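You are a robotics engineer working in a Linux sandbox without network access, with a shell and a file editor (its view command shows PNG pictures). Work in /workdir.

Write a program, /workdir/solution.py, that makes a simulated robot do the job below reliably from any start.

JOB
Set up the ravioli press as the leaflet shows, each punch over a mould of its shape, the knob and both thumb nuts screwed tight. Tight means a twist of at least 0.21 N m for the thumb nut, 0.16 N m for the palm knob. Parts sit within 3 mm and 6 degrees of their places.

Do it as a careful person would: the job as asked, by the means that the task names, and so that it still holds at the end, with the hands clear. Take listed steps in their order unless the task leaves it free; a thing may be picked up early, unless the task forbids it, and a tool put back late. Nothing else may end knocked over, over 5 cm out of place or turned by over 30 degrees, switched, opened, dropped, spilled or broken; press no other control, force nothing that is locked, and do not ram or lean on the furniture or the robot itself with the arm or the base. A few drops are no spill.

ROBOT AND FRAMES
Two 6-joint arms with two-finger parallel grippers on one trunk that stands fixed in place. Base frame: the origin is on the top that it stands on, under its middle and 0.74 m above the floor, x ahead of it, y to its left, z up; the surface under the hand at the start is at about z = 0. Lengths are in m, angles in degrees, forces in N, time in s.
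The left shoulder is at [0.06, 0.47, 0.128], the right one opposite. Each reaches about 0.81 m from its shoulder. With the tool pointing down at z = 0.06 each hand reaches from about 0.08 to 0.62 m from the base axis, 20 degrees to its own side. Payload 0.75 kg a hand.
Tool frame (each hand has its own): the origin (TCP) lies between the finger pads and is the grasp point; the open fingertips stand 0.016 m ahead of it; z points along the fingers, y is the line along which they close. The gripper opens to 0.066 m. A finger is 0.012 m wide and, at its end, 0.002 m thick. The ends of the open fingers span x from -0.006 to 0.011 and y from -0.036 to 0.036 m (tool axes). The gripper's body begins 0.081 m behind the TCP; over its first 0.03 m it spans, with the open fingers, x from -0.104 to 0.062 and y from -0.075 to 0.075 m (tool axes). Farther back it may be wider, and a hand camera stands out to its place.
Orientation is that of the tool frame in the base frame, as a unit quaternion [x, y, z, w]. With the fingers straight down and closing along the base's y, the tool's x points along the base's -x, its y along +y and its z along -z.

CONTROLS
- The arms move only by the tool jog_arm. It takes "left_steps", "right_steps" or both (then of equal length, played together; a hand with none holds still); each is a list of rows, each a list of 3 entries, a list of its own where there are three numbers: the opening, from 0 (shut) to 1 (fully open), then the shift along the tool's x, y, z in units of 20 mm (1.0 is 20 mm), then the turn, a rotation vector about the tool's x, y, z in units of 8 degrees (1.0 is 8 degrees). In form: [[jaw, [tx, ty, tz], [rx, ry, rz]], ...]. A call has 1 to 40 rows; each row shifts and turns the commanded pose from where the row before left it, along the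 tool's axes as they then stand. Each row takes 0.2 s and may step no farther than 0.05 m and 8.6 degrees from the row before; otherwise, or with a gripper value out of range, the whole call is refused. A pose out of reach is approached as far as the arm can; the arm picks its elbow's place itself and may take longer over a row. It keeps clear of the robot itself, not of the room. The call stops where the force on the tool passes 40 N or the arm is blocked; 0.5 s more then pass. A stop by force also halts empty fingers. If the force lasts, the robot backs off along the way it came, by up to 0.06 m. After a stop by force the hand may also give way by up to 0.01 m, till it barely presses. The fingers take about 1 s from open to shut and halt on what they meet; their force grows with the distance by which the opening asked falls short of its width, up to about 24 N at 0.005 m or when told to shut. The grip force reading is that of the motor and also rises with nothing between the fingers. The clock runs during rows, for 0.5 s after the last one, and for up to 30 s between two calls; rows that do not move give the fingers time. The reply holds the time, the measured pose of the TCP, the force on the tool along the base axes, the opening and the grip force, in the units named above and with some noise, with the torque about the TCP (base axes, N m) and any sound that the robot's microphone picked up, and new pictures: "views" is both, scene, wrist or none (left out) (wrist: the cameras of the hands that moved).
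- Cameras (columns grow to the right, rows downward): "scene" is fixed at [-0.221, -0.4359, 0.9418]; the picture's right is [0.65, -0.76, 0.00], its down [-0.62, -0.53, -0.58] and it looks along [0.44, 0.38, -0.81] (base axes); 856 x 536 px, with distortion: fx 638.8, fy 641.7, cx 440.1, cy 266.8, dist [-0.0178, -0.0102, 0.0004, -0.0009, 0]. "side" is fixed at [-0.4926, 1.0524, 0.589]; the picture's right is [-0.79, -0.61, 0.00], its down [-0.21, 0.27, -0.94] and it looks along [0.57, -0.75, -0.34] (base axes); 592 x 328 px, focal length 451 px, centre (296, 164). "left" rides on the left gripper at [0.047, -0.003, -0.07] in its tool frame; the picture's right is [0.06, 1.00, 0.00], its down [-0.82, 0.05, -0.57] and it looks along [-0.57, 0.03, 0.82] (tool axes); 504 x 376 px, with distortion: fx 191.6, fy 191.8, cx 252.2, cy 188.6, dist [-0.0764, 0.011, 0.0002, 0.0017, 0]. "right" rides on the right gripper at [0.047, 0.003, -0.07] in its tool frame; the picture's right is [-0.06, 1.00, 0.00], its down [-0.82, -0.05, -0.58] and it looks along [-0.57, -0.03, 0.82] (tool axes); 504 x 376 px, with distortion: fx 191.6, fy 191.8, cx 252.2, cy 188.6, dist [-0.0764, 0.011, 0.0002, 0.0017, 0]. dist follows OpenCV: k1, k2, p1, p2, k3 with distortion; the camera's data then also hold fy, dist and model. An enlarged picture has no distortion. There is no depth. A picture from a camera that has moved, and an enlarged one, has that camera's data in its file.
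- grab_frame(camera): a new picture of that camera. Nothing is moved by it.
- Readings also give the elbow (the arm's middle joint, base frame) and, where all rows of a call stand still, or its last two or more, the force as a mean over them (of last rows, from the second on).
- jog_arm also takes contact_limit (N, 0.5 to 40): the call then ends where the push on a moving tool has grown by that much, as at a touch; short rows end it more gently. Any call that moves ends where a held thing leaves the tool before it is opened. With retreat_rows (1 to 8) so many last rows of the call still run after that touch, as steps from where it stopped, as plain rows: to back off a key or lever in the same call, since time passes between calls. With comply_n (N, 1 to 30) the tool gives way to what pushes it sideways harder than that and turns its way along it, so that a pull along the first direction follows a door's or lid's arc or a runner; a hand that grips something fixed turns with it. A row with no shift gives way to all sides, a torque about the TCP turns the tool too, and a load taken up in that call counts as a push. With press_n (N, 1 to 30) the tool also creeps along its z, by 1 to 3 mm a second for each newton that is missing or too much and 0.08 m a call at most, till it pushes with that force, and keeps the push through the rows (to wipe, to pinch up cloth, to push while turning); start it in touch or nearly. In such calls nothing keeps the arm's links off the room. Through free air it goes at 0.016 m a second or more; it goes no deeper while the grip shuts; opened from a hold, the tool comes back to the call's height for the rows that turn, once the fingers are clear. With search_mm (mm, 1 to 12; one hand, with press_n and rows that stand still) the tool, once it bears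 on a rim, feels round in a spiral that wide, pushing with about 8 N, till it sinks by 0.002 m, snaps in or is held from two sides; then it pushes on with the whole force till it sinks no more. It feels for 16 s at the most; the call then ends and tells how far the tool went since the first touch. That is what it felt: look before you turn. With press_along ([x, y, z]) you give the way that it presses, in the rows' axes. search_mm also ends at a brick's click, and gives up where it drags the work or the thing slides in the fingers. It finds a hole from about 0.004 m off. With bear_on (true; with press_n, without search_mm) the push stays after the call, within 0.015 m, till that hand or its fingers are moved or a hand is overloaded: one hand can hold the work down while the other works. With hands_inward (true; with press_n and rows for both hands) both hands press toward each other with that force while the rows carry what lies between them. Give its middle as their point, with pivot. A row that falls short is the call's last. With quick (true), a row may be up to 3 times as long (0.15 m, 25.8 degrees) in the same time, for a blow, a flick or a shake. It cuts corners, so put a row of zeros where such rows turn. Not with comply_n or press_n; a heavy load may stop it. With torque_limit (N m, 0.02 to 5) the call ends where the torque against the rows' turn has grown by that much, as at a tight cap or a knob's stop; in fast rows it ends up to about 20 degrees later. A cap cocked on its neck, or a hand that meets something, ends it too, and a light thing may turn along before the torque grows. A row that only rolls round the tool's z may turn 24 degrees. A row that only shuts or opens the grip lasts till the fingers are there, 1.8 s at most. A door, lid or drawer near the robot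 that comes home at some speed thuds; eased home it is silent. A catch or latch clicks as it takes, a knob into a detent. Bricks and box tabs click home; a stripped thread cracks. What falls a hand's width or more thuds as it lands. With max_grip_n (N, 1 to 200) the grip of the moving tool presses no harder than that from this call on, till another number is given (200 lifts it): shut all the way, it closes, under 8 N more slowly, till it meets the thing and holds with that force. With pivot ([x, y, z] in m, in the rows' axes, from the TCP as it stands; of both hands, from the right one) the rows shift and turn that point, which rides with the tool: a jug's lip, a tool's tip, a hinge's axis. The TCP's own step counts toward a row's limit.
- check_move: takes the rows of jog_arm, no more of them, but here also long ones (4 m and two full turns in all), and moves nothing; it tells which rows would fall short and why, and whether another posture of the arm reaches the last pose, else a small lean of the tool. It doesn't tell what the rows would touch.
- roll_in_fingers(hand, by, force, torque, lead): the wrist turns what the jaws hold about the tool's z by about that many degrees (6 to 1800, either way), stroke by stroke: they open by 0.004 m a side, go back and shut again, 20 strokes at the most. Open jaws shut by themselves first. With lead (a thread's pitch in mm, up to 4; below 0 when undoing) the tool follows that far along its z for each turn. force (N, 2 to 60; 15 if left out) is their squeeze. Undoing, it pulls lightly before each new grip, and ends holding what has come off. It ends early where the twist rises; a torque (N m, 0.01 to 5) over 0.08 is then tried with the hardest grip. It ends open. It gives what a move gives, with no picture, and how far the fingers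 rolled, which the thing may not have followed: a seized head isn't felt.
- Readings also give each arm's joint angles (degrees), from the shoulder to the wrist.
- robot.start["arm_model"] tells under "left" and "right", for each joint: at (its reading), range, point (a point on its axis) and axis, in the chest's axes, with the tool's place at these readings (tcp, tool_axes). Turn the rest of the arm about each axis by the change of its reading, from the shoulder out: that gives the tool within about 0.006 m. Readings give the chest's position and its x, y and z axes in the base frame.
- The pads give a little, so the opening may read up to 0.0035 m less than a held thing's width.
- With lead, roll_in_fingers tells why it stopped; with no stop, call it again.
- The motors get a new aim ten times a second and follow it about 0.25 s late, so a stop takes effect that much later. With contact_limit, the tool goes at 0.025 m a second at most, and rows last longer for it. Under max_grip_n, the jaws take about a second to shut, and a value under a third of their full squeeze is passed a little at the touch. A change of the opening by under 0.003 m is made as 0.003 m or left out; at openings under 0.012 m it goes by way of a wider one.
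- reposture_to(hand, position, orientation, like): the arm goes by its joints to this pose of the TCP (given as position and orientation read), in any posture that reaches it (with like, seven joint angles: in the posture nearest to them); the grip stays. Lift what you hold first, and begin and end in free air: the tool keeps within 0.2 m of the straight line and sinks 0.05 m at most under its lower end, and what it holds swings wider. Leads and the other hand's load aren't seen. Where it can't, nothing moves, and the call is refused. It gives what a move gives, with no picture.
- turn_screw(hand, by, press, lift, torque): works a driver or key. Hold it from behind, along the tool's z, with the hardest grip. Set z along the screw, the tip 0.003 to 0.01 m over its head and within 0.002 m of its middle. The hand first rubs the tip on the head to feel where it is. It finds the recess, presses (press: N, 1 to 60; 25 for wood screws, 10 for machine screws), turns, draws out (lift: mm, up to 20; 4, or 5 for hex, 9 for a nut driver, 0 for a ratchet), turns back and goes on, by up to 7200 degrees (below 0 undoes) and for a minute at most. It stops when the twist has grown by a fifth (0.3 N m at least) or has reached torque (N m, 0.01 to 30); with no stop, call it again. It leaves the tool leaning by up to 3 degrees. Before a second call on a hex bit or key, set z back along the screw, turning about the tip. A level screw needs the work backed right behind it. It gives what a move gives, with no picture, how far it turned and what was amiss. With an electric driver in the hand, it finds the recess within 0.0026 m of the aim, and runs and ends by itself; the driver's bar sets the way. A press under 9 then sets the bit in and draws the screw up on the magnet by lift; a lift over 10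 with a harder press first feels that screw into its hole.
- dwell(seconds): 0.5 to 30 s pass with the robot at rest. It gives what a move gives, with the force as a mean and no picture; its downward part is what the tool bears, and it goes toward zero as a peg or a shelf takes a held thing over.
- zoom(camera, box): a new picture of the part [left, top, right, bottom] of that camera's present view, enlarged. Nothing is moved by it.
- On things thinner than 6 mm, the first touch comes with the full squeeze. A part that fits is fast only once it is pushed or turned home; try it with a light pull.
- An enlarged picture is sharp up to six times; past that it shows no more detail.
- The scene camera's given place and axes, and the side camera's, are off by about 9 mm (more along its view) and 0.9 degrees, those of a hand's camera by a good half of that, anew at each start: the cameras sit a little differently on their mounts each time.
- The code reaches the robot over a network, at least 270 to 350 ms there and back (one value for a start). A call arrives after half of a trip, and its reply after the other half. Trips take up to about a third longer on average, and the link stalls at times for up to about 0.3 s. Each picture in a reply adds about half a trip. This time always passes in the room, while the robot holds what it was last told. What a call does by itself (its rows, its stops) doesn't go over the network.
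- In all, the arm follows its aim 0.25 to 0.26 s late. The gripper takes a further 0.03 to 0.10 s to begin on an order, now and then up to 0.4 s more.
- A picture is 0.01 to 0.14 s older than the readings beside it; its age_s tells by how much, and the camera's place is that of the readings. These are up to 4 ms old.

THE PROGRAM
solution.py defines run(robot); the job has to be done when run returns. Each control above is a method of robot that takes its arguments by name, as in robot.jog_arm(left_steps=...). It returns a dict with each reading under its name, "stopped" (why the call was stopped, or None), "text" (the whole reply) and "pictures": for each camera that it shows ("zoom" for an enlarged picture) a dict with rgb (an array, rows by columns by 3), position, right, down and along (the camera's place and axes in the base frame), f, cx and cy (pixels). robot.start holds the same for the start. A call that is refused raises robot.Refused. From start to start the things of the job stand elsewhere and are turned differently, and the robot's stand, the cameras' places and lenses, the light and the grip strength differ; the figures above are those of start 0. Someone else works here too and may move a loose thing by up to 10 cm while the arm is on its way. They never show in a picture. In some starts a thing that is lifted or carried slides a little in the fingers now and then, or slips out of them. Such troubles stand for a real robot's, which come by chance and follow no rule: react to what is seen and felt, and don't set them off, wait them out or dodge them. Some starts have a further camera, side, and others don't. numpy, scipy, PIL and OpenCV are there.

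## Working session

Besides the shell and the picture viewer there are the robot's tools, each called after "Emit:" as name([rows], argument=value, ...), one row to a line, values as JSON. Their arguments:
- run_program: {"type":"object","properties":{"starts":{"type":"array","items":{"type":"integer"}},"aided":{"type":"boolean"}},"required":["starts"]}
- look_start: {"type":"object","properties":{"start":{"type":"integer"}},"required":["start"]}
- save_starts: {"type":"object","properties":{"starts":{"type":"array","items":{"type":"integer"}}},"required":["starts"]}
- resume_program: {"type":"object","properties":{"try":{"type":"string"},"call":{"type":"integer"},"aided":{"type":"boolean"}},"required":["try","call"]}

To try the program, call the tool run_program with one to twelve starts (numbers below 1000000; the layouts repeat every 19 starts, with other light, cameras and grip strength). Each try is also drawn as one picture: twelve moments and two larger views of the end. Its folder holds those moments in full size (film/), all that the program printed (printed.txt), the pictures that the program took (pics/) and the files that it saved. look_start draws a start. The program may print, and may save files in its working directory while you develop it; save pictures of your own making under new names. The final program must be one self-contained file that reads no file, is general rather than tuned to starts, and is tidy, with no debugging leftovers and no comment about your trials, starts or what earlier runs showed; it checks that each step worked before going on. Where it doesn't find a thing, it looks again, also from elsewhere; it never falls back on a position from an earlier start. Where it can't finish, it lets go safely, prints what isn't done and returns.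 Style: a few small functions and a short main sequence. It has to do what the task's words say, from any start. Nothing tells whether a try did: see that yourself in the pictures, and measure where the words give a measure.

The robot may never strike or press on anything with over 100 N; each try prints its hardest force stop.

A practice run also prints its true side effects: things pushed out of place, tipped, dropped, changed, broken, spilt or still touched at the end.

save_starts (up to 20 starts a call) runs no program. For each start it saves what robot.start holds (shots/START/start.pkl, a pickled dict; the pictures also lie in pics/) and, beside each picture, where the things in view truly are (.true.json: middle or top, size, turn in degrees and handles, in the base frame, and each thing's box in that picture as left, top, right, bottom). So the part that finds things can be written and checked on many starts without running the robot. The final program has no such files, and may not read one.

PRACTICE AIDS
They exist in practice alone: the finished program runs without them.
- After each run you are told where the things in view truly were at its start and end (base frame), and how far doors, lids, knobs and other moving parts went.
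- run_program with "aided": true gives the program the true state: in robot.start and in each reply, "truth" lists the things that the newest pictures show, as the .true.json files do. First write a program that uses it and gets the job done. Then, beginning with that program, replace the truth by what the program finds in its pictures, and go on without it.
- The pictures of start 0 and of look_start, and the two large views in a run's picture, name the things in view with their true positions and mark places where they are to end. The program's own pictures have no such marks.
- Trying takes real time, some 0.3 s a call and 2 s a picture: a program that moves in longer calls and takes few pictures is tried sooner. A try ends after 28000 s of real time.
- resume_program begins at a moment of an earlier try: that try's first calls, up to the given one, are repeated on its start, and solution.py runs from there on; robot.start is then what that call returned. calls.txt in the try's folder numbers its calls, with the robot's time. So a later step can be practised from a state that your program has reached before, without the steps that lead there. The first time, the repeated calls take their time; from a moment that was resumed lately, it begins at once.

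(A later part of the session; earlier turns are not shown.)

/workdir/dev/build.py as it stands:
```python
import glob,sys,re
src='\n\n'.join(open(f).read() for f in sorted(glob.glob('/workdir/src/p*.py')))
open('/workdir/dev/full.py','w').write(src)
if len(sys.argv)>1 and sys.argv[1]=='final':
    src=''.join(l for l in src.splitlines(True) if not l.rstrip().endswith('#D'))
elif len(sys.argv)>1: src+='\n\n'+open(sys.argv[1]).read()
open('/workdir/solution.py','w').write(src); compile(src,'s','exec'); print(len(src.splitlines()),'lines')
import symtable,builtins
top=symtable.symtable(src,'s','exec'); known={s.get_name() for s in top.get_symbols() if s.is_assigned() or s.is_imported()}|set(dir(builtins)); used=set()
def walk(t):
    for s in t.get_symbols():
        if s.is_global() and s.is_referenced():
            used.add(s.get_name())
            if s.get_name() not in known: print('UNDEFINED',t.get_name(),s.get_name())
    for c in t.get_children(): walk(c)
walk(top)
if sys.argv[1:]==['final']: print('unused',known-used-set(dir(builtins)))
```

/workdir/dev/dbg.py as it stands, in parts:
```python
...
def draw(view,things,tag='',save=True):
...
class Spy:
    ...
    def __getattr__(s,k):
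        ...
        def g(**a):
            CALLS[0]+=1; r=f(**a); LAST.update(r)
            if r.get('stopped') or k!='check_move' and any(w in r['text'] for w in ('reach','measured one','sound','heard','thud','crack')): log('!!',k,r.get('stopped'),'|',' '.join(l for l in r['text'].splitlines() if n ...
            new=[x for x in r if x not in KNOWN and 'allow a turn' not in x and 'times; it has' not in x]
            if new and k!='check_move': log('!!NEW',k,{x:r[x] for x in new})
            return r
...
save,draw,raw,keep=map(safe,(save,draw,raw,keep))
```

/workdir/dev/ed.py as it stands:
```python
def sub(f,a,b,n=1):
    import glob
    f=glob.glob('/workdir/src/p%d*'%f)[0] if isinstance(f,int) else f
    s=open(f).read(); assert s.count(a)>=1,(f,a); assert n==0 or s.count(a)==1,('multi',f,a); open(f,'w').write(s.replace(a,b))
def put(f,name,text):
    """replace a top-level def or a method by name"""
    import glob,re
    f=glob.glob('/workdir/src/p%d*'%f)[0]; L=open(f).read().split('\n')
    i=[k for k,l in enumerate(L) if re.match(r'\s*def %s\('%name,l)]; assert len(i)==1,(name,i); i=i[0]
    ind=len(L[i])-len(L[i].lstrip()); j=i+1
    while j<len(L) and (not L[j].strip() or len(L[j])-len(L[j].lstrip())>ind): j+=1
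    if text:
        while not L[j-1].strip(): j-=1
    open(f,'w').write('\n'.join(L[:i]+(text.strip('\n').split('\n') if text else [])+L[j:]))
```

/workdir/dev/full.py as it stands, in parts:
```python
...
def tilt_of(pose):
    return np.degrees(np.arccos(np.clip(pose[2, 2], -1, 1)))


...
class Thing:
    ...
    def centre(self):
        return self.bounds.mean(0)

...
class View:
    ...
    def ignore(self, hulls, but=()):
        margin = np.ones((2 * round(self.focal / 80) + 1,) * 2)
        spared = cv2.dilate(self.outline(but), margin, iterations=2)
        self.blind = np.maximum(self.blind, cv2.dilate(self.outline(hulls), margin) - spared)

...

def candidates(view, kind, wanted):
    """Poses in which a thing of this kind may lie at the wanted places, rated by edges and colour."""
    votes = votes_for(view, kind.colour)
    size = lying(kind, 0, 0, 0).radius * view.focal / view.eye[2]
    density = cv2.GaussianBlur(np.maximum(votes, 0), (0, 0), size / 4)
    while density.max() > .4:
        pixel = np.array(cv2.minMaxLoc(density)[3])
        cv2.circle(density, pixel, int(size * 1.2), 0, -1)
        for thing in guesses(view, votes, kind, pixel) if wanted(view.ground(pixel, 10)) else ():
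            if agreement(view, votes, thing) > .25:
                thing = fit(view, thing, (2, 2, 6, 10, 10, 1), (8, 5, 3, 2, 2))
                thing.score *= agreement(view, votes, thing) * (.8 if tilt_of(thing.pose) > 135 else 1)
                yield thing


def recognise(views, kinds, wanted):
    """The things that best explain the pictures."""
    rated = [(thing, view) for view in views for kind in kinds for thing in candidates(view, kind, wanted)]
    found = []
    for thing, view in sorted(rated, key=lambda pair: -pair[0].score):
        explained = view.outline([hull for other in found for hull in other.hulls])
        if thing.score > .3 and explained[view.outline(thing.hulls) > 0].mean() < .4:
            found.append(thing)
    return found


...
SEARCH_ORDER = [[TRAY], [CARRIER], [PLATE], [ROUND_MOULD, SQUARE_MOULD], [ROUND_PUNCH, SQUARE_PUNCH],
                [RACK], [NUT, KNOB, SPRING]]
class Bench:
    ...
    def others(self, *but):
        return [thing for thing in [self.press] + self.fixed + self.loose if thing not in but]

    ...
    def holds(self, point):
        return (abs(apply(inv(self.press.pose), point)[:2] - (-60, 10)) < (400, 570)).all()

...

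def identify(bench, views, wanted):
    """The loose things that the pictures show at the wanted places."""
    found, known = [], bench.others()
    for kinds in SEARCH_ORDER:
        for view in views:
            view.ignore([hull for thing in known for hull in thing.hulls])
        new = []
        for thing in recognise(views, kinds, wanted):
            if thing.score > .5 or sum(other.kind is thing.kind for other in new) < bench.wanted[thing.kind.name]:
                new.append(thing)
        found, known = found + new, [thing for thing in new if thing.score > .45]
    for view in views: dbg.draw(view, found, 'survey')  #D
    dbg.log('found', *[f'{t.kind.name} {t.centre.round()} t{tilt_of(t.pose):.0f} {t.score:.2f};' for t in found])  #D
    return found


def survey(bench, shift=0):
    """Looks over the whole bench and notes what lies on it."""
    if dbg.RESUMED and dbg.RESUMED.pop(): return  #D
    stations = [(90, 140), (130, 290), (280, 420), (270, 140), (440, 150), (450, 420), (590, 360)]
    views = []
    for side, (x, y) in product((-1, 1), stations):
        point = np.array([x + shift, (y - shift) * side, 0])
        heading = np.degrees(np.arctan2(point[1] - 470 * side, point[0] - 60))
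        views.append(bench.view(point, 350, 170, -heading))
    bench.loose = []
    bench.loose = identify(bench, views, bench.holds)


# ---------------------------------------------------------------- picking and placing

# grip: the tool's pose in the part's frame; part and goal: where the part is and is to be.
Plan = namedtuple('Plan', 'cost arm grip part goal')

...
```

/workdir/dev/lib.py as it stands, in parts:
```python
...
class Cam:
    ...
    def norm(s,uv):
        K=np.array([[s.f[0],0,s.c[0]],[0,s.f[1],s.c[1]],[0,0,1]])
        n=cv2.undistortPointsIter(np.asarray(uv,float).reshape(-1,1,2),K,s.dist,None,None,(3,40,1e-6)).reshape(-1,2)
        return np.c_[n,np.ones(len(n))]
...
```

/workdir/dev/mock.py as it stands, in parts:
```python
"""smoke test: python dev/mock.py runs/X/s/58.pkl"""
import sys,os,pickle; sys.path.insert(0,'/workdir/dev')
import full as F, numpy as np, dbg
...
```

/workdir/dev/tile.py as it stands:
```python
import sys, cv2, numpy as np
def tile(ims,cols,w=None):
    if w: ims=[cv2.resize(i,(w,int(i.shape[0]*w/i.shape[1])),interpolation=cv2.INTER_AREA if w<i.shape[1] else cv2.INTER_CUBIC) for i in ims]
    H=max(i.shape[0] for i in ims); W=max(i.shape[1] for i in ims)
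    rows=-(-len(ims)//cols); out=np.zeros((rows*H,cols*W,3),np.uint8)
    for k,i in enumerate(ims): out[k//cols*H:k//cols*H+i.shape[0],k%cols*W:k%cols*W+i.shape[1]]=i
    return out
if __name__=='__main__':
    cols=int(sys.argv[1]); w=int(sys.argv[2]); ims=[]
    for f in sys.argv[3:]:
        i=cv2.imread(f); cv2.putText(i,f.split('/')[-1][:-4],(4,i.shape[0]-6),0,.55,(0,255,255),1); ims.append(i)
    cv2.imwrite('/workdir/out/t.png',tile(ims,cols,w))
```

View /workdir/out/t.png

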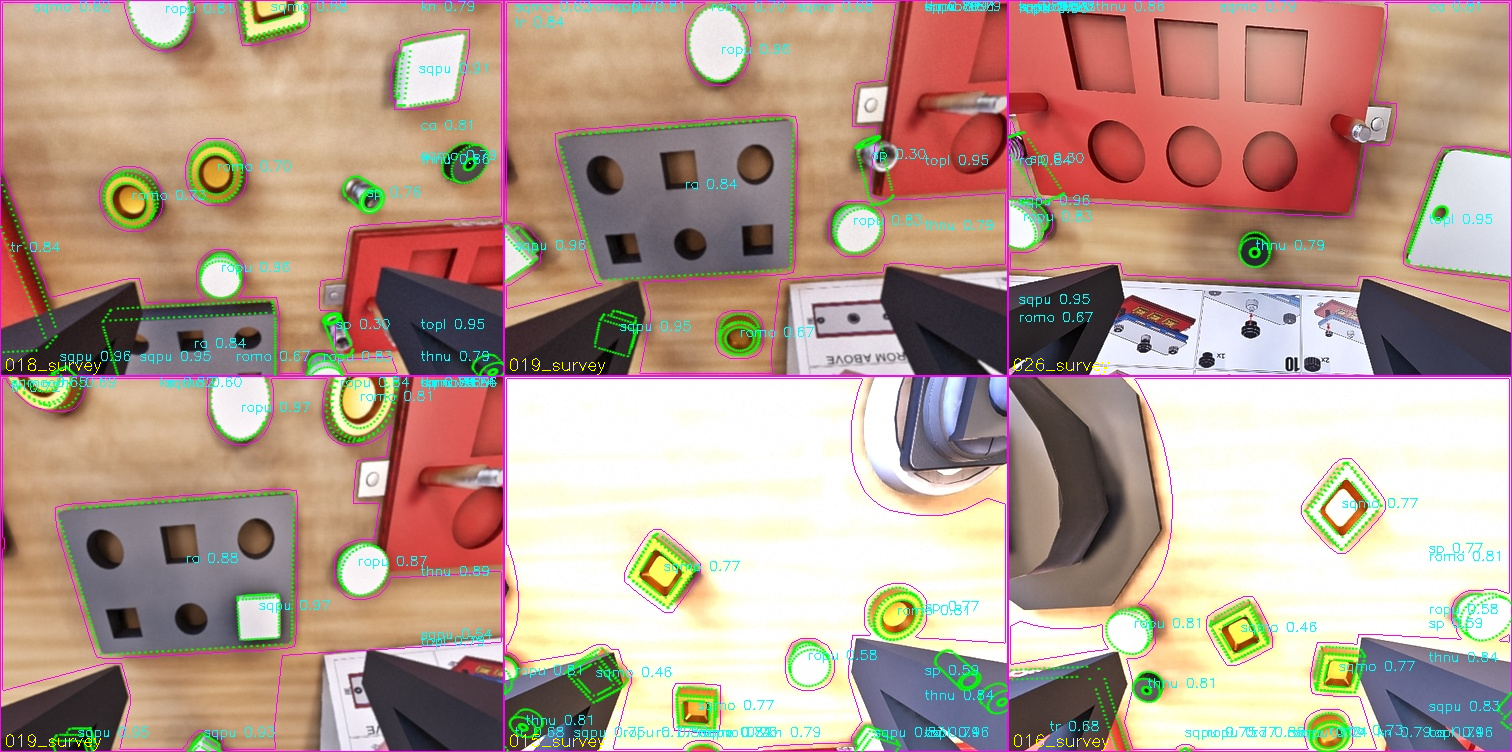

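```bash
cd /workdir; cat > /tmp/e6.py <<'EOF'
import sys; sys.path.insert(0,'/workdir/dev')
from ed import *
put(5,'identify','''
def identify(bench, views, where):
    """The loose things not yet known that the pictures show, at places for which `where` holds."""
    found, known = [], bench.others()
    for kinds in SEARCH_ORDER:
        for view in views:
            view.ignore([hull for thing in known if thing.score > .45 for hull in thing.hulls])
        known = []
        for thing in recognise(views, kinds, where):
            count = sum(other.kind is thing.kind for other in bench.loose + known)
            if thing.score > .5 or count < bench.wanted[thing.kind.name]:
                known.append(thing)
        found += known
    for view in views: dbg.draw(view, found, 'survey')  #D
    dbg.log('found', *[f'{t.kind.name} {t.centre.round()} t{tilt_of(t.pose):.0f} {t.score:.2f};' for t in found])  #D
    return found
''')
sub(5,'''    bench.loose = identify(bench, views, bench.holds)
''','''    bench.loose = identify(bench, views, bench.holds)
    for thing in [thing for thing in bench.loose if thing.score < .55]:
        view = bench.view(thing.centre, 150 + 2 * thing.radius, 50 + thing.radius, 3 * shift)
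        bench.loose.remove(thing)
        closer = identify(bench, [view], lambda point: norm(point - thing.centre) < 45)
        bench.loose += [other for other in closer if other.score > thing.score] or [thing]
''')
sub(3,"def candidates(view, kind, wanted):","def candidates(view, kind, where):")
sub(3,"may lie at the wanted places, rated","may lie, rated")
sub(3,"if wanted(view.ground","if where(view.ground")
sub(3,"def recognise(views, kinds, wanted):","def recognise(views, kinds, where):")
sub(3,"candidates(view, kind, wanted)]","candidates(view, kind, where)]")
EOF
python /tmp/e6.py; python dev/build.py; python dev/mock.py runs/015_start85/s/59.pkl; rm -rf runs/020_*/pics
```

```text
1132 lines
[279 10s] relay [150. -50.  19.] 0.00 9.87 right 0.00
[481 19s] relay [230.   0.   8.] 0.00 9.10 right 0.00
The press is set up.
calls 566 clock 989.0999999999957
```

Emit:
run_program(starts=[95,102,104,112])

```text
start 95: the program ran to its end; ended at 1393 s after 655 calls; force stops 1, the hardest at 42 N; side effects: none; picture: runs/021_start95/film.png
truly, at the start (base frame, m): round mould middle [0.262, -0.076, 0.01], turned -132.0 degrees; round punch middle [0.477, -0.188, 0.019], turned -117.0 degrees; round mould middle [0.076, -0.264, 0.01], turned -51.0 degrees; round punch middle [0.424, -0.185, 0.016], turned -11.0 degrees; round mould middle [0.16, -0.27, 0.01], turned 100.0 degrees; round punch middle [0.152, -0.368, 0.019], turned -117.0 degrees; square mould middle [0.145, -0.184, 0.01], turned 97.0 degrees; square punch middle [0.495, -0.08, 0.019], turned -165.0 degrees; square mould middle [0.585, -0.318, 0.01], turned -22.0 degrees; square punch middle [0.528, -0.255, 0.019], turned 3.0 degrees; square mould middle [0.287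, -0.392, 0.01], turned 119.0 degrees; square punch middle [0.352, -0.264, 0.019], turned 42.0 degrees; punch carrier middle [0.194, 0.277, 0.011], turned -168.0 degrees; top plate middle [0.514, 0.37, 0.019], turned 88.0 degrees; coil spring middle [0.48, 0.166, 0.025], turned 175.0 degrees; coil spring middle [0.187, -0.031, 0.025], turned 147.0 degrees
truly, at the end (base frame, m): round mould middle [0.412, -0.062, 0.022], turned -175.0 degrees; round punch middle [0.411, -0.062, 0.075], turned 103.0 degrees; round mould middle [0.411, 0.062, 0.022], turned -66.0 degrees; round punch middle [0.424, -0.185, 0.016], turned -11.0 degrees; round mould middle [0.411, 0.0, 0.022], turned 101.0 degrees; round punch middle [0.411, 0.0, 0.075], turned -79.0 degrees; square mould middle [0.349, 0.062, 0.022], turned 89.0 degrees; square punch middle [0.495, -0.08, 0.019], turned -165.0 degrees; square mould middle [0.349, 0.0, 0.022], turned 90.0 degrees; square punch middle [0.528, -0.255, 0.019], turned 3.0 degrees; square mould middle [0.349, -0.062, 0.022], turned -180.0 degrees; square punch middle [0.352, -0.264, 0.019], turned 42.0 degrees; punch carrier middle [0.38, 0.0, 0.083], turned -90.0 degrees; top plate middle [0.514, 0.37, 0.019], turned 88.0 degrees; coil spring middle [0.38, 0.113, 0.047], turned 162.0 degrees; coil spring middle [0.379, -0.113, 0.047], turned 142.0 degrees
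square mould: stopped in row 6 (right hand): the held thing left the tool; the commanded pose is now the measured one
round punch: it has swung too far in the fingers
round punch: it was not found
round punch: it was not found
round punch: it was not where it had been
round punch: stopped in row 14 (right hand): the force on the tool passed its limit at 42 N (the readings are from after the stop); the commanded pose is now the measured one
round punch: it was not found
Stopped, as the round punch could not be fitted. Not done: round punch, square punch, square punch, square punch, top plate, thumb nut, thumb nut, knob

start 102: the program ran to its end; ended at 2022 s after 915 calls; force stops 1, the hardest at 40 N; side effects: none; picture: runs/021_start102/film.png
truly, at the start (base frame, m): round mould middle [0.144, -0.004, 0.01], turned -108.0 degrees; round punch middle [0.63, -0.394, 0.019], turned -117.0 degrees; round mould middle [0.319, -0.21, 0.01], turned -20.0 degrees; round punch middle [0.18, -0.407, 0.019], turned -13.0 degrees; round mould middle [0.616, -0.258, 0.01], turned 162.0 degrees; round punch middle [0.183, -0.086, 0.019], turned 72.0 degrees; square mould middle [0.094, -0.217, 0.01], turned 46.0 degrees; square punch middle [0.545, -0.245, 0.019], turned 7.0 degrees; square mould middle [0.238, -0.206, 0.01], turned -97.0 degrees; square punch middle [0.292, -0.003, 0.019], turned 67.0 degrees; square mould middle [0.193, -0.306, 0.01], turned 24.0 degrees; square punch middle [0.357, -0.386, 0.019], turned -135.0 degrees; punch carrier middle [0.356, 0.326, 0.011], turned -82.0 degrees; top plate middle [0.511, 0.381, 0.019], turned 95.0 degrees; coil spring middle [0.197, 0.063, 0.025], turned -86.0 degrees; coil spring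 middle [0.149, 0.291, 0.025], turned 47.0 degrees
truly, at the end (base frame, m): round mould middle [0.411, 0.0, 0.022], turned -172.0 degrees; round punch middle [0.411, -0.001, 0.075], turned 29.0 degrees; round mould middle [0.411, 0.062, 0.022], turned -5.0 degrees; round punch middle [0.423, -0.058, 0.101], turned 91.0 degrees; round mould middle [0.411, -0.062, 0.022], turned 11.0 degrees; round punch middle [0.411, 0.061, 0.075], turned -151.0 degrees; square mould middle [0.349, 0.062, 0.022], turned 90.0 degrees; square punch middle [0.349, 0.0, 0.075], turned -90.0 degrees; square mould middle [0.348, -0.062, 0.022], turned -90.0 degrees; square punch middle [0.349, -0.063, 0.075], turned -90.0 degrees; square mould middle [0.349, 0.0, 0.022], turned 0.0 degrees; square punch middle [0.35, 0.061, 0.075], turned -90.0 degrees; punch carrier middle [0.38, 0.0, 0.083], turned -90.0 degrees; top plate middle [0.504, 0.371, 0.019], turned 93.0 degrees; coil spring middle [0.381, 0.113, 0.047], turned 115.0 degrees; coil spring middle [0.381, -0.113, 0.047], turned 12.0 degrees
round mould: it was not where it had been
square punch: stopped in row 2 (right hand): the force on the tool passed its limit at 40 N (the readings are from after the stop); the commanded pose is now the measured one
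top plate: it has swung too far in the fingers
top plate: it has swung too far in the fingers
top plate: it has swung too far in the fingers
top plate: it has swung too far in the fingers
top plate: no hand can get at it
Stopped, as the top plate could not be fitted. Not done: top plate, thumb nut, thumb nut, knob

start 104: the program ran to its end; ended at 2183 s after 1001 calls; force stops 0; side effects: none; picture: runs/021_start104/film.png
truly, at the start (base frame, m): round mould middle [0.116, -0.106, 0.01], turned -94.0 degrees; round punch middle [0.548, -0.308, 0.019], turned -176.0 degrees; round mould middle [0.394, -0.181, 0.01], turned 0.0 degrees; round punch middle [0.643, -0.273, 0.019], turned 91.0 degrees; round mould middle [0.306, -0.192, 0.01], turned 6.0 degrees; round punch middle [0.477, -0.305, 0.021], turned -53.0 degrees; square mould middle [0.307, -0.404, 0.01], turned 50.0 degrees; square punch middle [0.484, -0.164, 0.019], turned -88.0 degrees; square mould middle [0.288, -0.274, 0.01], turned -14.0 degrees; square punch middle [0.25, -0.023, 0.019], turned -21.0 degrees; square mould middle [0.187, -0.364, 0.01], turned -110.0 degrees; square punch middle [0.625, -0.393, 0.019], turned -108.0 degrees; punch carrier middle [0.27, 0.352, 0.011], turned 96.0 degrees; top plate middle [0.456, 0.294, 0.019], turned -88.0 degrees; coil spring middle [0.259, -0.127, 0.025], turned -88.0 degrees; coil spring middle [0.176, -0.155, 0.025], turned -156.0 degrees
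truly, at the end (base frame, m): round mould middle [0.411, 0.062, 0.022], turned -19.0 degrees; round punch middle [0.411, -0.063, 0.075], turned -178.0 degrees; round mould middle [0.411, 0.0, 0.022], turned -46.0 degrees; round punch middle [0.41, 0.061, 0.075], turned 53.0 degrees; round mould middle [0.411, -0.061, 0.022], turned 6.0 degrees; round punch middle [0.411, -0.001, 0.075], turned 73.0 degrees; square mould middle [0.349, -0.062, 0.022], turned 90.0 degrees; square punch middle [0.349, -0.062, 0.075], turned -90.0 degrees; square mould middle [0.349, 0.0, 0.022], turned 0.0 degrees; square punch middle [0.349, 0.062, 0.075], turned 89.0 degrees; square mould middle [0.349, 0.062, 0.022], turned 90.0 degrees; square punch middle [0.349, 0.0, 0.075], turned -90.0 degrees; punch carrier middle [0.38, -0.001, 0.083], turned -90.0 degrees; top plate middle [0.379, 0.0, 0.113], turned -90.0 degrees; coil spring middle [0.38, 0.113, 0.047], turned 165.0 degrees; coil spring middle [0.38, -0.113, 0.047], turned 156.0 degrees
square punch: stopped in row 7 (left hand): the held thing left the tool; the commanded pose is now the measured one
square punch: it was not found
square punch: it was not found
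The press is set up.

start 112: the program ran to its end; ended at 1167 s after 821 calls; force stops 0; side effects: none; picture: runs/021_start112/film.png
truly, at the start (base frame, m): round mould middle [0.479, -0.077, 0.01], turned -48.0 degrees; round punch middle [0.194, -0.299, 0.019], turned -177.0 degrees; round mould middle [0.132, -0.235, 0.01], turned -75.0 degrees; round punch middle [0.278, -0.297, 0.019], turned 57.0 degrees; round mould middle [0.246, -0.213, 0.01], turned -2.0 degrees; round punch middle [0.571, -0.316, 0.019], turned 71.0 degrees; square mould middle [0.106, 0.026, 0.01], turned -82.0 degrees; square punch middle [0.419, -0.165, 0.019], turned -78.0 degrees; square mould middle [0.179, -0.398, 0.01], turned 168.0 degrees; square punch middle [0.37, -0.361, 0.02], turned 1.0 degrees; square mould middle [0.245, -0.056, 0.01], turned 114.0 degrees; square punch middle [0.651, -0.298, 0.019], turned 62.0 degrees; punch carrier middle [0.167, 0.324, 0.011], turned -166.0 degrees; top plate middle [0.45, 0.291, 0.019], turned -87.0 degrees; coil spring middle [0.5, 0.013, 0.025], turned -178.0 degrees; coil spring middle [0.236, 0.146, 0.025], turned -48.0 degrees
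truly, at the end (base frame, m): round mould middle [0.411, 0.062, 0.022], turned 15.0 degrees; round punch middle [0.194, -0.299, 0.019], turned -177.0 degrees; round mould middle [0.41, 0.0, 0.022], turned -92.0 degrees; round punch middle [0.278, -0.297, 0.019], turned 57.0 degrees; round mould middle [0.411, -0.062, 0.022], turned -33.0 degrees; round punch middle [0.571, -0.316, 0.019], turned 71.0 degrees; square mould middle [0.348, 0.0, 0.022], turned 0.0 degrees; square punch middle [0.419, -0.165, 0.019], turned -78.0 degrees; square mould middle [0.179, -0.398, 0.01], turned 168.0 degrees; square punch middle [0.37, -0.361, 0.02], turned 1.0 degrees; square mould middle [0.349, -0.062, 0.022], turned -180.0 degrees; square punch middle [0.651, -0.298, 0.019], turned 62.0 degrees; punch carrier middle [0.167, 0.324, 0.011], turned -166.0 degrees; top plate middle [0.45, 0.291, 0.019], turned -87.0 degrees; coil spring middle [0.5, 0.013, 0.025], turned -178.0 degrees; coil spring middle [0.236, 0.146, 0.025], turned -48.0 degrees
square mould: no hand can get at it
square mould: no hand can get at it
square mould: no hand can get at it
square mould: no hand can get at it
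square mould: no hand can get at it
square mould: no hand can get at it
square mould: it was not found
square mould: no hand can get at it
square mould: no hand can get at it
Stopped, as the square mould could not be fitted. Not done: square mould, spring, spring, carrier, round punch, round punch, round punch, square punch, square punch, square punch, top plate, thumb nut, thumb nut, knob
```

```bash
cd /workdir; sed -i "s/out+=' S'+re.search(r'\[\\\\d.\]+ \\\\\[.\*',one(l))\[0\]\[1:\]/out+=' S'+(lambda v:'%.2f\/%.2f t%.0f xy%.1f z%.1f'%(v[0],v[7],(v[1]**2+v[2]**2)**.5,(v[4]**2+v[5]**2)**.5,v[6]))([float(x) for x in re.findall(r'-?[\\\\d.]+(?:e[-+]\\\\d+)?',re.search(r'[\\\\d.]+ \\\\[.*',sq(l))[0])]).replace('0.','.')/" dev/sm.py; for s in 95 102 104 112; do python dev/sm.py runs/021_start$s | cut -c1-420; done
```

```text
runs/021_start95 
#0@58 plan(6.86 r 0) m.87 l.91 S.86/.92 t1 xy1.0 z-.9
#1@83 plan(7.70 r 8) m.81 l.89 S.91/.87 t1 xy.4 z-.5
#2@108 plan(12.20 r 20) m.88 l.89 S.87/.79 t0 xy.5 z.0
#3@140 plan(6.86 r 0) m.87 l.88 S.86/.90 t1 xy.5 z-.5
#4@164 plan(6.94 r 0) m.83 **175:square mould stopped in row 6 (right hand): the held thing l** S.39/.00 t2 xy1.9 z-2.9 S.35/.00 t3 xy.7 z-4.9 plan(6.93 r 0) m.84 l.90 S.88/.89 t1 xy.4 z-.2
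#5@235 plan(9.08 r 12) m.83 l.80 S.95/.84 t0 xy1.3 z-.4
#6@265 plan(0.20 r 0) m.55 S.66/.56 t0 xy.5 z-.0
#7@294 plan(0.21 l 0) m.46 S.72/.54 t0 xy.5 z-3.0
#8@327 plan(2.13 l 8) m.76 l.65 S.95/.78 t0 xy.3 z.6
#9@357 plan(3.44 r 0) m.94 l.69 S.97/.93 t0 xy.7 z-.3
#10@384 plan(6.02 r 12) m.94 l.89 **406:round punch it has swung too far in the fingers** S.13/-.00 t4 xy.9 z-2.4 S.05/.00 t2 xy.4 z.8 plan(4.59 l 12) m.72 l.58 S1.00/.89 t0 xy1.0 z-.4
#11@483 **483:round punch it was not found** S.13/-.00 t3 xy.7 z-3.3 S.05/.00 t1 xy.3 z-.3 **517:round punch it was not found** S.15/.00 t3 xy1.5 z-3.7 S.03/.01 t0 xy.1 z-.1 plan(-) RELAY m.05 **554:round punch it was not where it had been** S.20/.01 t3 xy1.8 z-5.1 S.03/.00 t0 xy.1 z.2 plan(-) RELAY **615:round punch stopped in row 14 (right hand): the force on the** S.20/.01 t3 xy1.9 z-3.5 S.08/.00 t3 xy1.1 z5.5 **6
#11@655 
end [655 907s] SAV
runs/021_start102 
#0@63 plan(12.34 r 20) m.81 l.96 S.93/.86 t1 xy.4 z-.8
#1@89 plan(7.16 r 4) m.03 **91:round mould it was not where it had been** S.34/.00 t2 xy.7 z-4.5 S.45/.00 t2 xy.6 z-5.2 plan(7.26 r 4) m.89 l.97 S.92/.95 t1 xy.9 z-.9
#2@161 plan(11.00 r 16) m.87 l.97 S.93/.86 t1 xy.6 z-.7
#3@183 plan(6.88 r 0) m.86 l.92 S.88/.93 t0 xy.6 z-.6
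#4@204 plan(7.35 r 0) m.88 l.90 S.87/.93 t0 xy.2 z-.8
#5@226 plan(8.96 r 12) m.84 l.84 S.96/.87 t1 xy.1 z-.6
#6@255 plan(14.78 l 36) m.43 S.68/.80 t0 xy.6 z-3.0
#7@293 plan(0.21 l 0) m.39 S.65/.58 t0 xy.3 z.0
#8@324 plan(2.06 l 12) m.78 l.73 S.94/.79 t0 xy.3 z.9
#9@353 plan(5.18 r 12) m.90 l.00 S1.00/.78 t0 xy.2 z-.2
#10@395 plan(4.70 r 12) m.65 l.53 S.88/.96 t3 xy1.6 z-.6
#11@420 plan(2.83 l 4) m.76 l.65 S.98/.95 t1 xy1.1 z.2
#12@450 plan(4.96 r 12) m.98 l.88 S1.00/.65 t0 xy.5 z.2
#13@471 plan(4.85 r 8) m.86 l.89 S1.00/.96 t1 xy.4 z-.1
#14@494 plan(9.52 r 16) m.66 l.52 **514:square punch stopped in row 2 (right hand): the force on the** S.90/.95 t5 xy1.3 z2.1
#15@526 plan(1.12 l 8) m.69 l.67 l.72 l.67 **567:top plate it has swung too far in the fingers** S.52/.08 t1 xy2.6 z4.2 S.44/.29 t3 xy2.1 z-8.5 plan(1.16 l 8) m.72 l.68 l.68 l.70 l.65 l.70 **679:top plate it has swung too far in the fingers** S.48/.20 t2 xy3.4 z4.6 S.48/.20 t2 xy3.5 z.6 plan(1.18 l 8) m.71 l.67 l.72 l.74 **758:top plate it has swung too far in the fingers** S.48/.21 t2 xy1.3 z5.0 S.49/.12 t1 xy2.8 z-
#15@915 
end [915 1755s] SA
runs/021_start104 
#0@59 plan(6.90 r 0) m.87 l.96 S.89/.91 t0 xy1.2 z-.7
#1@85 plan(8.00 r 8) m.85 l.99 S.94/.88 t1 xy.5 z-.5
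#2@110 plan(7.06 l 0) m.83 l.96 S.85/.92 t0 xy.1 z-.9
#3@139 plan(7.02 r 0) m.81 l.91 S.90/.90 t1 xy.6 z-.4
#4@164 plan(6.95 r 0) m.85 l.92 S.90/.91 t1 xy.9 z-.2
#5@186 plan(9.78 r 12) m.85 l.92 S.86/.90 t1 xy.4 z-.2
#6@219 plan(0.21 r 0) m.42 S.66/.53 t0 xy.6 z-3.0
#7@247 plan(3.05 l 16) m.55 S.63/.66 t0 xy.8 z4.0
#8@274 plan(2.32 l 8) m.80 l.88 l.89 S.93/.68 t0 xy.2 z.7
#9@325 plan(2.68 r 0) m.84 l.65 S.98/.94 t0 xy.6 z-.2
#10@351 plan(14.20 r 12) m.85 l.96 S.95/.99 t0 xy.6 z.0
#11@378 plan(11.37 r 24) m.56 l.65 S1.00/.81 t0 xy.5 z-.4
#12@407 plan(2.83 r 0) m.98 l.67 S.91/.98 t0 xy.7 z-.1
#13@433 plan(3.57 r 4) m.83 l.65 S.69/.92 t4 xy3.1 z.2
#14@457 plan(2.90 l 0) m.85 **465:square punch stopped in row 7 (left hand): the held thing le** S.36/.00 t6 xy6.4 z3.8 S.29/-.00 t2 xy1.9 z1.6 **502:square punch it was not found** S.34/-.02 t3 xy5.2 z5.2 S.12/.00 t2 xy.5 z8.7 **536:square punch it was not found** S.28/-.05 t6 xy5.8 z9.8 S.13/.00 t2 xy.6 z8.8 plan(-) RELAY m.74 l.95 plan(2.84 l 0) m.94 l.73 S.89/.98 t0 xy.5 z-.8
#15@616 plan(0.88 l 8) m.74 l.75 S.78/.73 t1 xy.5 z.1
#16@643 plan(4.89 r 0) m.78 l.96 S.72/.92 t1 xy.6 z7.8 S.75/.89 t1 xy.8 z.7
#17@734 plan(18.19 r 32) RELAY m.75 l.90 plan(5.78 l 0) m.82 l.81 S.67/.94 t1 xy.3 z7.5 S.70/.90 t2 xy.8 z.5
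#18@904 plan(1.48 l 12) m.80 l.84 S.86/.96 t0 xy.5 z7.9 S.73/.94 t0 xy.2 z-.6
#19@1001 
end [1001 1968s] S
runs/021_start112 
#0@59 plan(6.88 r 0) m.81 l.90 S.91/.90 t1 xy.7 z-.6
#1@86 plan(7.40 r 4) m.78 l.97 S.88/.91 t1 xy.4 z-.6
#2@118 plan(11.60 r 16) m.88 l.94 S.93/.84 t0 xy.1 z-.9
#3@149 plan(6.98 r 0) m.86 l.91 S.89/.89 t1 xy.9 z-.3
#4@171 plan(-) **215:square mould no hand can get at it** S.33/.00 t1 xy1.0 z-3.5 S.36/.00 t1 xy1.5 z-3.3 plan(-) **293:square mould no hand can get at it** S.34/.00 t1 xy1.0 z-3.6 S.39/.00 t1 xy1.1 z-3.6 plan(-) **372:square mould no hand can get at it** S.36/.00 t2 xy1.8 z-2.9 S.40/.00 t0 xy.8 z-3.7 plan(-) **450:square mould no hand can get at it** S.49/.00 t2 xy1.4 z-3.1 S.40/.00 t1 xy.8 z-3.5 plan(7.72 r 4) m.85
#5@509 plan(-) **550:square mould no hand can get at it** S.48/.00 t1 xy.9 z-3.5 S.38/.00 t4 xy1.8 z-1.9 plan(-) **627:square mould no hand can get at it** S.39/.00 t1 xy.9 z-3.6 S.44/.00 t1 xy.7 z-2.9 **661:square mould it was not found** S.38/.00 t0 xy1.0 z-3.4 S.43/.00 t2 xy1.1 z-2.7 plan(-) **739:square mould no hand can get at it** S.42/.00 t1 xy1.1 z-3.2 S.41/.00 t1 xy.6 z-2.8 plan(-) **819:square mould no hand
#5@821 
end [821 766s] SAV
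```

```bash
cd /workdir; python dev/sm.py runs/021_start102 494 567 'found' | grep -v 'settle [1-9]' | cut -c1-135 | head -70; python dev/sm.py runs/021_start95 394 407 'found' | cut -c1-120 | tail -12
```

```text
494 SEAT 104 square punch 1.00 [0.7 0.2 0.2 0.1 -0.4 -0.1] 0.96
494 SAVED 494 1057.30 14
494 plan square punch [349.6 -387.6 19.2] 0.22 ((9.52), 'right', 16)
494 travel right 150.00 [349.2 -387.9 80.6] [10.0 0.1 122.4 13.3 42.6 -39.7]
496 measure 0.66 [0.1 0.1 -0.6 ] 3.02
496 settle 0 [-1.9 0.9 18.9] [-1.6 2.0 -0.6] [-0.2 -1.1 0.6 0.6 -0.4 -0.2] [1.0 1.0]
497 settle 0 [-1.1 0.1 13.1] [-0.3 0.2 -0.3] [-0.7 -0.4 0.3 0.9 -0.1 -1.2] [1.0 1.0]
498 settle 0 [-1.1 -0.9 4.6] [-0.1 0.1 -0.0] [-1.0 -0.4 0.2 1.3 -0.1 -1.8] [1.0 1.0]
501 !!NEW jog_arm {'left_mean force': [0.7, 0.1, 0.5], 'right_mean force': [-7.7, 0.0, 0.5]}
501 grip 35.00 [-0.3 -0.0 -0.2 0.4 -0.8 0.8]
502 travel right 168.48 [344.2 60.0 153.5] [59.1 57.9 21.6 8.8 84.7 -27.5]
504 load 106 0.52 [1.0 0.7 -0.5 -0.6 0.4 -0.5] 35.00
505 drift 107 0.30 [0.0 0.0 0.0 -0.2 -0.1 0.2]
505 settle 0 [2.4 -1.0 4.6] [-1.7 1.9 0.9] [-0.9 -0.3 0.1 1.6 -0.0 -2.2] [-1.0 1.0]
507 settle 0 [0.7 -1.2 6.4 ] [0.3 -0.2 0.4] [-0.4 -2.6 2.1 1.1 -1.1 -1.0] [-1.0 1.0]
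510 sink 18.26 0 [-0.6 -0.5 16.6] [0.3 -0.2 0.1] -6.30
511 sink 6.59 0 [-0.0 -0.3 6.8] [0.6 -0.5 -0.0] 1.40
512 sink -1 0 [-0.2 -0.7 -0.9] [0.8 -0.4 -0.1 ] -7.20
514 !! jog_arm stopped in row 2 (right hand): the force on the tool passed its limit at 40 N (the readings are from after the stop); th
514 !!NEW jog_arm {'left_mean force': [0.2, -0.2, 1.0], 'right_mean force': [5.5, 8.4, 2.4], 'stops so far': '1, the hardest at 40 N', 
514 SETBACK square punch stopped in row 2 (right hand): the force on the tool passed its limit at 40 N (the readings are from after the
514 travel right 165.00 [229.4 0.0 75.1] [71.8 33.3 79.7 -4.5 48.7 16.4]
515 !!NEW jog_arm {'stops so far': '1, the hardest at 40 N'}
516 !!NEW jog_arm {'stops so far': '1, the hardest at 40 N'}
516 sink 25.62 1.37 [0.9 -0.6 27.5] [0.0 -0.3 -0.3] 4.30
517 !!NEW jog_arm {'stops so far': '1, the hardest at 40 N'}
517 sink 17.49 0 [-0.4 -1.5 16.5] [-0.3 -0.0 -0.1] 3.60
518 !!NEW jog_arm {'stops so far': '1, the hardest at 40 N'}
518 sink 6.53 0 [0.8 -0.2 6.8 ] [0.0 -0.1 -0.0] 5.40
519 !!NEW jog_arm {'stops so far': '1, the hardest at 40 N'}
519 sink -1 0 [0.5 0.1 -3.0] [-0.1 0.1 -0.0] 3.20
520 !!NEW jog_arm {'stops so far': '1, the hardest at 40 N'}
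521 !!NEW jog_arm {'left_mean force': [-0.0, 0.0, 1.2], 'right_mean force': [-0.2, -0.0, -3.6], 'stops so far': '1, the hardest at 40 N
522 !!NEW jog_arm {'stops so far': '1, the hardest at 40 N'}
523 !!NEW jog_arm {'stops so far': '1, the hardest at 40 N'}
523 travel right 220.00 [300.0 -500.0 280.0] [-7.1 -10.0 90.2 0.5 97.7 -4.2]
524 !!NEW jog_arm {'stops so far': '1, the hardest at 40 N'}
524 travel left 163.93 [355.0 69.6 163.9] [-54.3 40.4 49.5 2.3 89.1 -79.2]
525 !!NEW jog_arm {'stops so far': '1, the hardest at 40 N'}
526 SEAT 108 square punch 0.90 [-1.7 -4.7 0.1 0.4 -1.3 2.1] 0.95
526 SAVED 526 1134.40 15
526 plan top plate [506.5 377.4 20.7] 0.72 ((1.12), 'left', 8)
526 travel left 105.00 [507.3 376.4 63.2] [-11.0 31.7 83.7 -1.7 56.3 36.0]
527 !!NEW jog_arm {'stops so far': '1, the hardest at 40 N'}
528 measure 0.69 [-0.1 1.3 -0.9] 1.22
528 settle 0 [-1.4 -4.1 -4.6] [-0.3 1.8 -0.7 ] [0.0 0.0 0.0 0.0 0.0 0.0] [1.0 1.0]
529 !!NEW jog_arm {'stops so far': '1, the hardest at 40 N'}
530 !!NEW jog_arm {'stops so far': '1, the hardest at 40 N'}
531 !!NEW jog_arm {'stops so far': '1, the hardest at 40 N'}
531 settle 0 [0.1 -0.7 32.2] [-0.2 -0.7 -0.1 ] [-0.1 -1.3 0.6 1.2 -0.6 -1.3] [-1.0 1.0]
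532 !!NEW jog_arm {'stops so far': '1, the hardest at 40 N'}
533 !!NEW jog_arm {'stops so far': '1, the hardest at 40 N'}
533 settle 0 [-0.8 -0.1 2.6] [-0.1 0.2 0.1] [0.0 -0.7 0.5 1.2 -0.5 -1.4] [1.0 1.0]
534 !!NEW jog_arm {'stops so far': '1, the hardest at 40 N'}
535 !!NEW jog_arm {'left_mean force': [-0.8, -0.0, 3.0], 'right_mean force': [9.4, -0.5, 4.7], 'stops so far': '1, the hardest at 40 N'
535 grip 27.40 [0.1 -0.5 0.3 0.1 -0.4 1.0 ]
536 !!NEW jog_arm {'stops so far': '1, the hardest at 40 N'}
536 travel left 167.29 [375.8 -2.5 167.3] [-57.5 53.1 27.1 4.0 90.5 -6.9]
537 !!NEW jog_arm {'stops so far': '1, the hardest at 40 N'}
538 load 110 0.67 [0.2 -0.0 -0.1 -0.2 0.1 0.0] 27.40
539 drift 111 0.00 [0.0 0.0 0.0 0.0 -0.0 0.0]
539 settle 0 [2.6 3.3 20.6] [-0.1 -0.5 0.8] [-0.0 -0.8 0.4 1.3 -0.5 -1.5] [1.0 -1.0]
540 !!NEW jog_arm {'stops so far': '1, the hardest at 40 N'}
541 !!NEW jog_arm {'stops so far': '1, the hardest at 40 N'}
541 settle 0 [0.9 -0.3 6.6] [0.3 0.0 0.3 ] [-0.2 -0.0 -0.6 0.9 -0.1 -1.0] [1.0 -1.0]
542 !!NEW jog_arm {'stops so far': '1, the hardest at 40 N'}
543 !!NEW jog_arm {'stops so far': '1, the hardest at 40 N'}
544 !!NEW jog_arm {'stops so far': '1, the hardest at 40 N'}
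544 sink 15.64 1.52 [-0.2 0.3 17.7] [-0.0 -0.1 0.0] 3.90
545 !!NEW jog_arm {'stops so far': '1, the hardest at 40 N'}
399 settle 2 [-0.5 -1.8 -0.9] [-0.5 0.1 -0.3 ] [-0.3 0.4 0.2 0.7 -0.8 -0.6 ] [1.0 -1.0]
399 settle 0 [-0.5 -1.8 12.3] [-0.5 0.1 -0.3 ] [-0.3 0.4 0.2 0.7 -0.8 -0.6 ] [1.0 -1.0]
400 settle 1 [0.4 0.3 1.1] [0.2 -0.4 -0.1] [-0.2 0.4 0.1 0.8 -0.8 -0.8] [1.0 1.0]
400 settle 0 [0.4 0.3 5.1] [0.2 -0.4 -0.1] [-0.2 0.4 0.1 0.8 -0.8 -0.8] [1.0 1.0]
401 settle 1 [0.4 -0.3 -0.3] [-0.0 0.2 0.1] [-0.3 0.8 0.1 0.8 -0.8 -0.9] [1.0 1.0]
402 !!NEW jog_arm {'left_mean force': [7.4, 0.3, 4.2], 'right_mean force': [0.4, 0.2, 3.3]}
402 grip 36.60 [-0.1 0.1 -0.1 0.0 -0.4 0.4]
403 travel right 167.69 [403.2 4.0 152.7] [55.9 55.0 26.6 -7.8 88.3 -153.3]
405 load 85 0.89 [-1.0 6.3 0.0 -3.1 -1.1 0.8] 36.60
406 drift 86 0.79 [0.0 -0.0 0.1 -0.1 0.8 0.4]
406 SETBACK round punch it has swung too far in the fingers
406 travel right 165.00 [231.9 3.4 73.3] [69.4 48.5 52.9 -0.7 85.0 10.9]
```

```bash
cd /workdir; sed -i "s/and 'times; it has' not in x\]/and 'times; it has' not in x and 'mean force' not in x and 'stops so far' not in x]/" dev/dbg.py; grep -h NEW runs/021_*/log.txt | sed -E "s/'(left|right)_mean force': \[[^]]*\],? ?//g; s/'stops so far': '[^']*',? ?//" | grep -v '{}' | cut -c1-400 | head; sed -i '/!!NEW/d' runs/021_*/log.txt; grep '!! ' runs/021_start102/log.txt | cut -c1-600; awk '$1>=511 && $1<=516 {printf "%d n=%d aim %.2f %.2f %.2f | q %.2f %.2f %.2f w %.1f F %.1f %.1f %.1f\n",$1,$3,$5,$6,$8,$11,$12,$14,$16,$17,$18,$19}' runs/021_start102/raw.txt; python dev/tile.py 3 504 runs/021_start102/d/{106_load,108_seat,110_load}.jpg runs/021_start102/d/03[345]_measure.jpg runs/021_start102/d/08[12]_load.jpg  runs/021_start95/d/085_load.jpg
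```

```text
[514 850s] !!NEW jog_arm {'stopped in row 2 (right hand)': 'the force on the tool passed its limit at 40 N (the readings are from after the stop); the commanded pose is now the measured one'}
[465 662s] !!NEW jog_arm {'stopped in row 7 (left hand)': 'the held thing left the tool; the commanded pose is now the measured one'}
[673 998s] !!NEW jog_arm {'stopped in row 40 (right hand)': 'the torque grew by the amount asked; the commanded pose is now the measured one'}
[725 1138s] !!NEW jog_arm {'stopped in row 29 (right hand)': 'the torque grew by the amount asked; the commanded pose is now the measured one'}
[895 1383s] !!NEW jog_arm {'stopped in row 14 (left hand)': 'the torque grew by the amount asked; the commanded pose is now the measured one'}
[985 1940s] !!NEW jog_arm {'stopped in row 13 (left hand)': 'the torque grew by the amount asked; the commanded pose is now the measured one'}
[175 241s] !!NEW jog_arm {'stopped in row 6 (right hand)': 'the held thing left the tool; the commanded pose is now the measured one'}
[555 758s] !!NEW jog_arm {'right hand out of reach, approached as far as the arm can': 'row 7 (row 7: joint 5 at its end (1 is at the shoulder); short by 0.015 m and 0.0 degrees)'}
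[558 762s] !!NEW jog_arm {'right hand out of reach, approached as far as the arm can': 'row 1 (row 1: joint 5 at its end (1 is at the shoulder); short by 0.011 m and 4.0 degrees)'}
[563 769s] !!NEW jog_arm {'right hand out of reach, approached as far as the arm can': 'row 2 (row 2: joint 5 at its end (1 is at the shoulder); short by 0.024 m and 8.0 degrees)'}
[514 850s] !! jog_arm stopped in row 2 (right hand): the force on the tool passed its limit at 40 N (the readings are from after the stop); the commanded pose is now the measured one | right joints allow a turn about the tool's z of: [200.0, -140.0] stops so far: 1, the hardest at 40 N stopped in row 2 (right hand): the force on the tool passed its limit at 40 N (the readings are from after the stop); the commanded pose is now the measured one
511 n=5 aim 50.45 38.57 70.55 | q 53.94 37.77 70.86 w 35.0 F 13.3 22.2 1.4
512 n=5 aim 50.45 40.28 68.72 | q 53.75 39.63 69.07 w 35.0 F -1.2 -1.1 -7.2
513 n=1 aim 50.96 40.81 68.40 | q 53.81 39.60 68.91 w 35.0 F 9.8 16.4 6.0
514 n=2 aim 50.96 40.81 68.40 | q 53.54 39.95 68.41 w 44.0 F 7.5 12.7 5.4
515 n=22 aim 33.62 80.02 48.62 | q 32.67 79.73 48.87 w 44.0 F 0.8 1.1 3.1
516 n=5 aim 34.62 80.39 47.83 | q 33.45 80.10 48.17 w 44.0 F 1.4 2.1 4.3
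```

View /workdir/out/t.png

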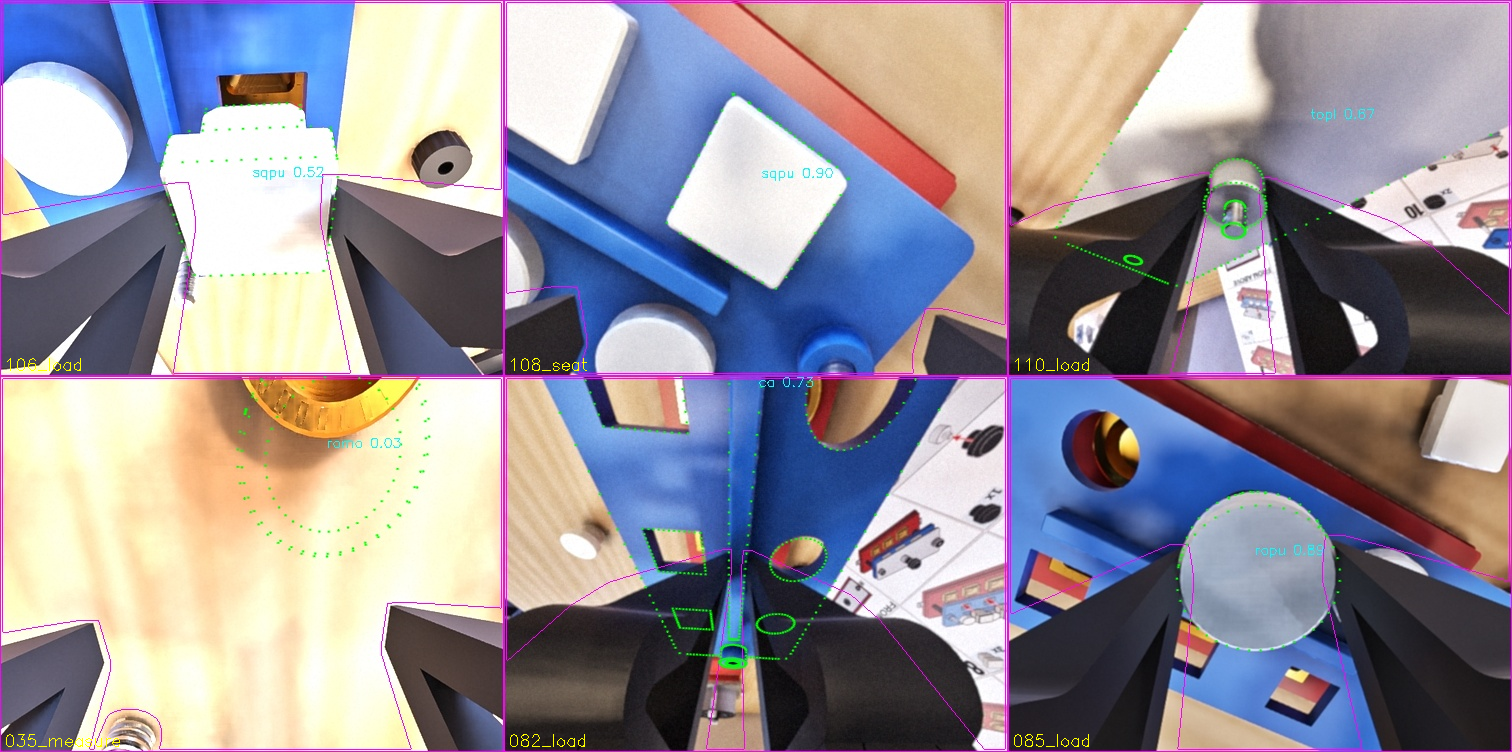

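```bash
cd /workdir; ls runs/021_start102/film runs/021_start102/d | tr '\n' ' ' | cut -c1-300; echo; ls runs/021_start102/d | sed -n '84,125p' | tr '\n' ' '; python dev/tile.py 3 504 runs/021_start102/d/{088_seat,100_seat,103_drift,104_seat,107_drift,116_seat}.jpg
```

```text
runs/021_start102/d: 001_cal.jpg 002_cal.jpg 003_cal.jpg 004_cal.jpg 005_cal.jpg 006_cal.jpg 007_cal.jpg 008_cal.jpg 009_cal.jpg 010_cal.jpg 011_cal.jpg 012_cal.jpg 013_cal.jpg 014_cal.jpg 015_survey.jpg 016_survey.jpg 017_survey.jpg 018_survey.jpg 019_survey.jpg 020_survey.jpg 021_survey.jpg 022_su

084_seat.jpg 085_measure.jpg 086_load.jpg 087_drift.jpg 088_seat.jpg 089_measure.jpg 090_load.jpg 091_drift.jpg 092_seat.jpg 093_measure.jpg 094_load.jpg 095_drift.jpg 096_seat.jpg 097_measure.jpg 098_load.jpg 099_drift.jpg 100_seat.jpg 101_measure.jpg 102_load.jpg 103_drift.jpg 104_seat.jpg 105_measure.jpg 106_load.jpg 107_drift.jpg 108_seat.jpg 109_measure.jpg 110_load.jpg 111_drift.jpg 112_load.jpg 113_drift.jpg 114_load.jpg 115_drift.jpg 116_seat.jpg 117_seat.jpg 118_survey.jpg 119_survey.jpg 120_survey.jpg 121_survey.jpg 122_survey.jpg 123_survey.jpg 124_survey.jpg 125_survey.jpg 
```

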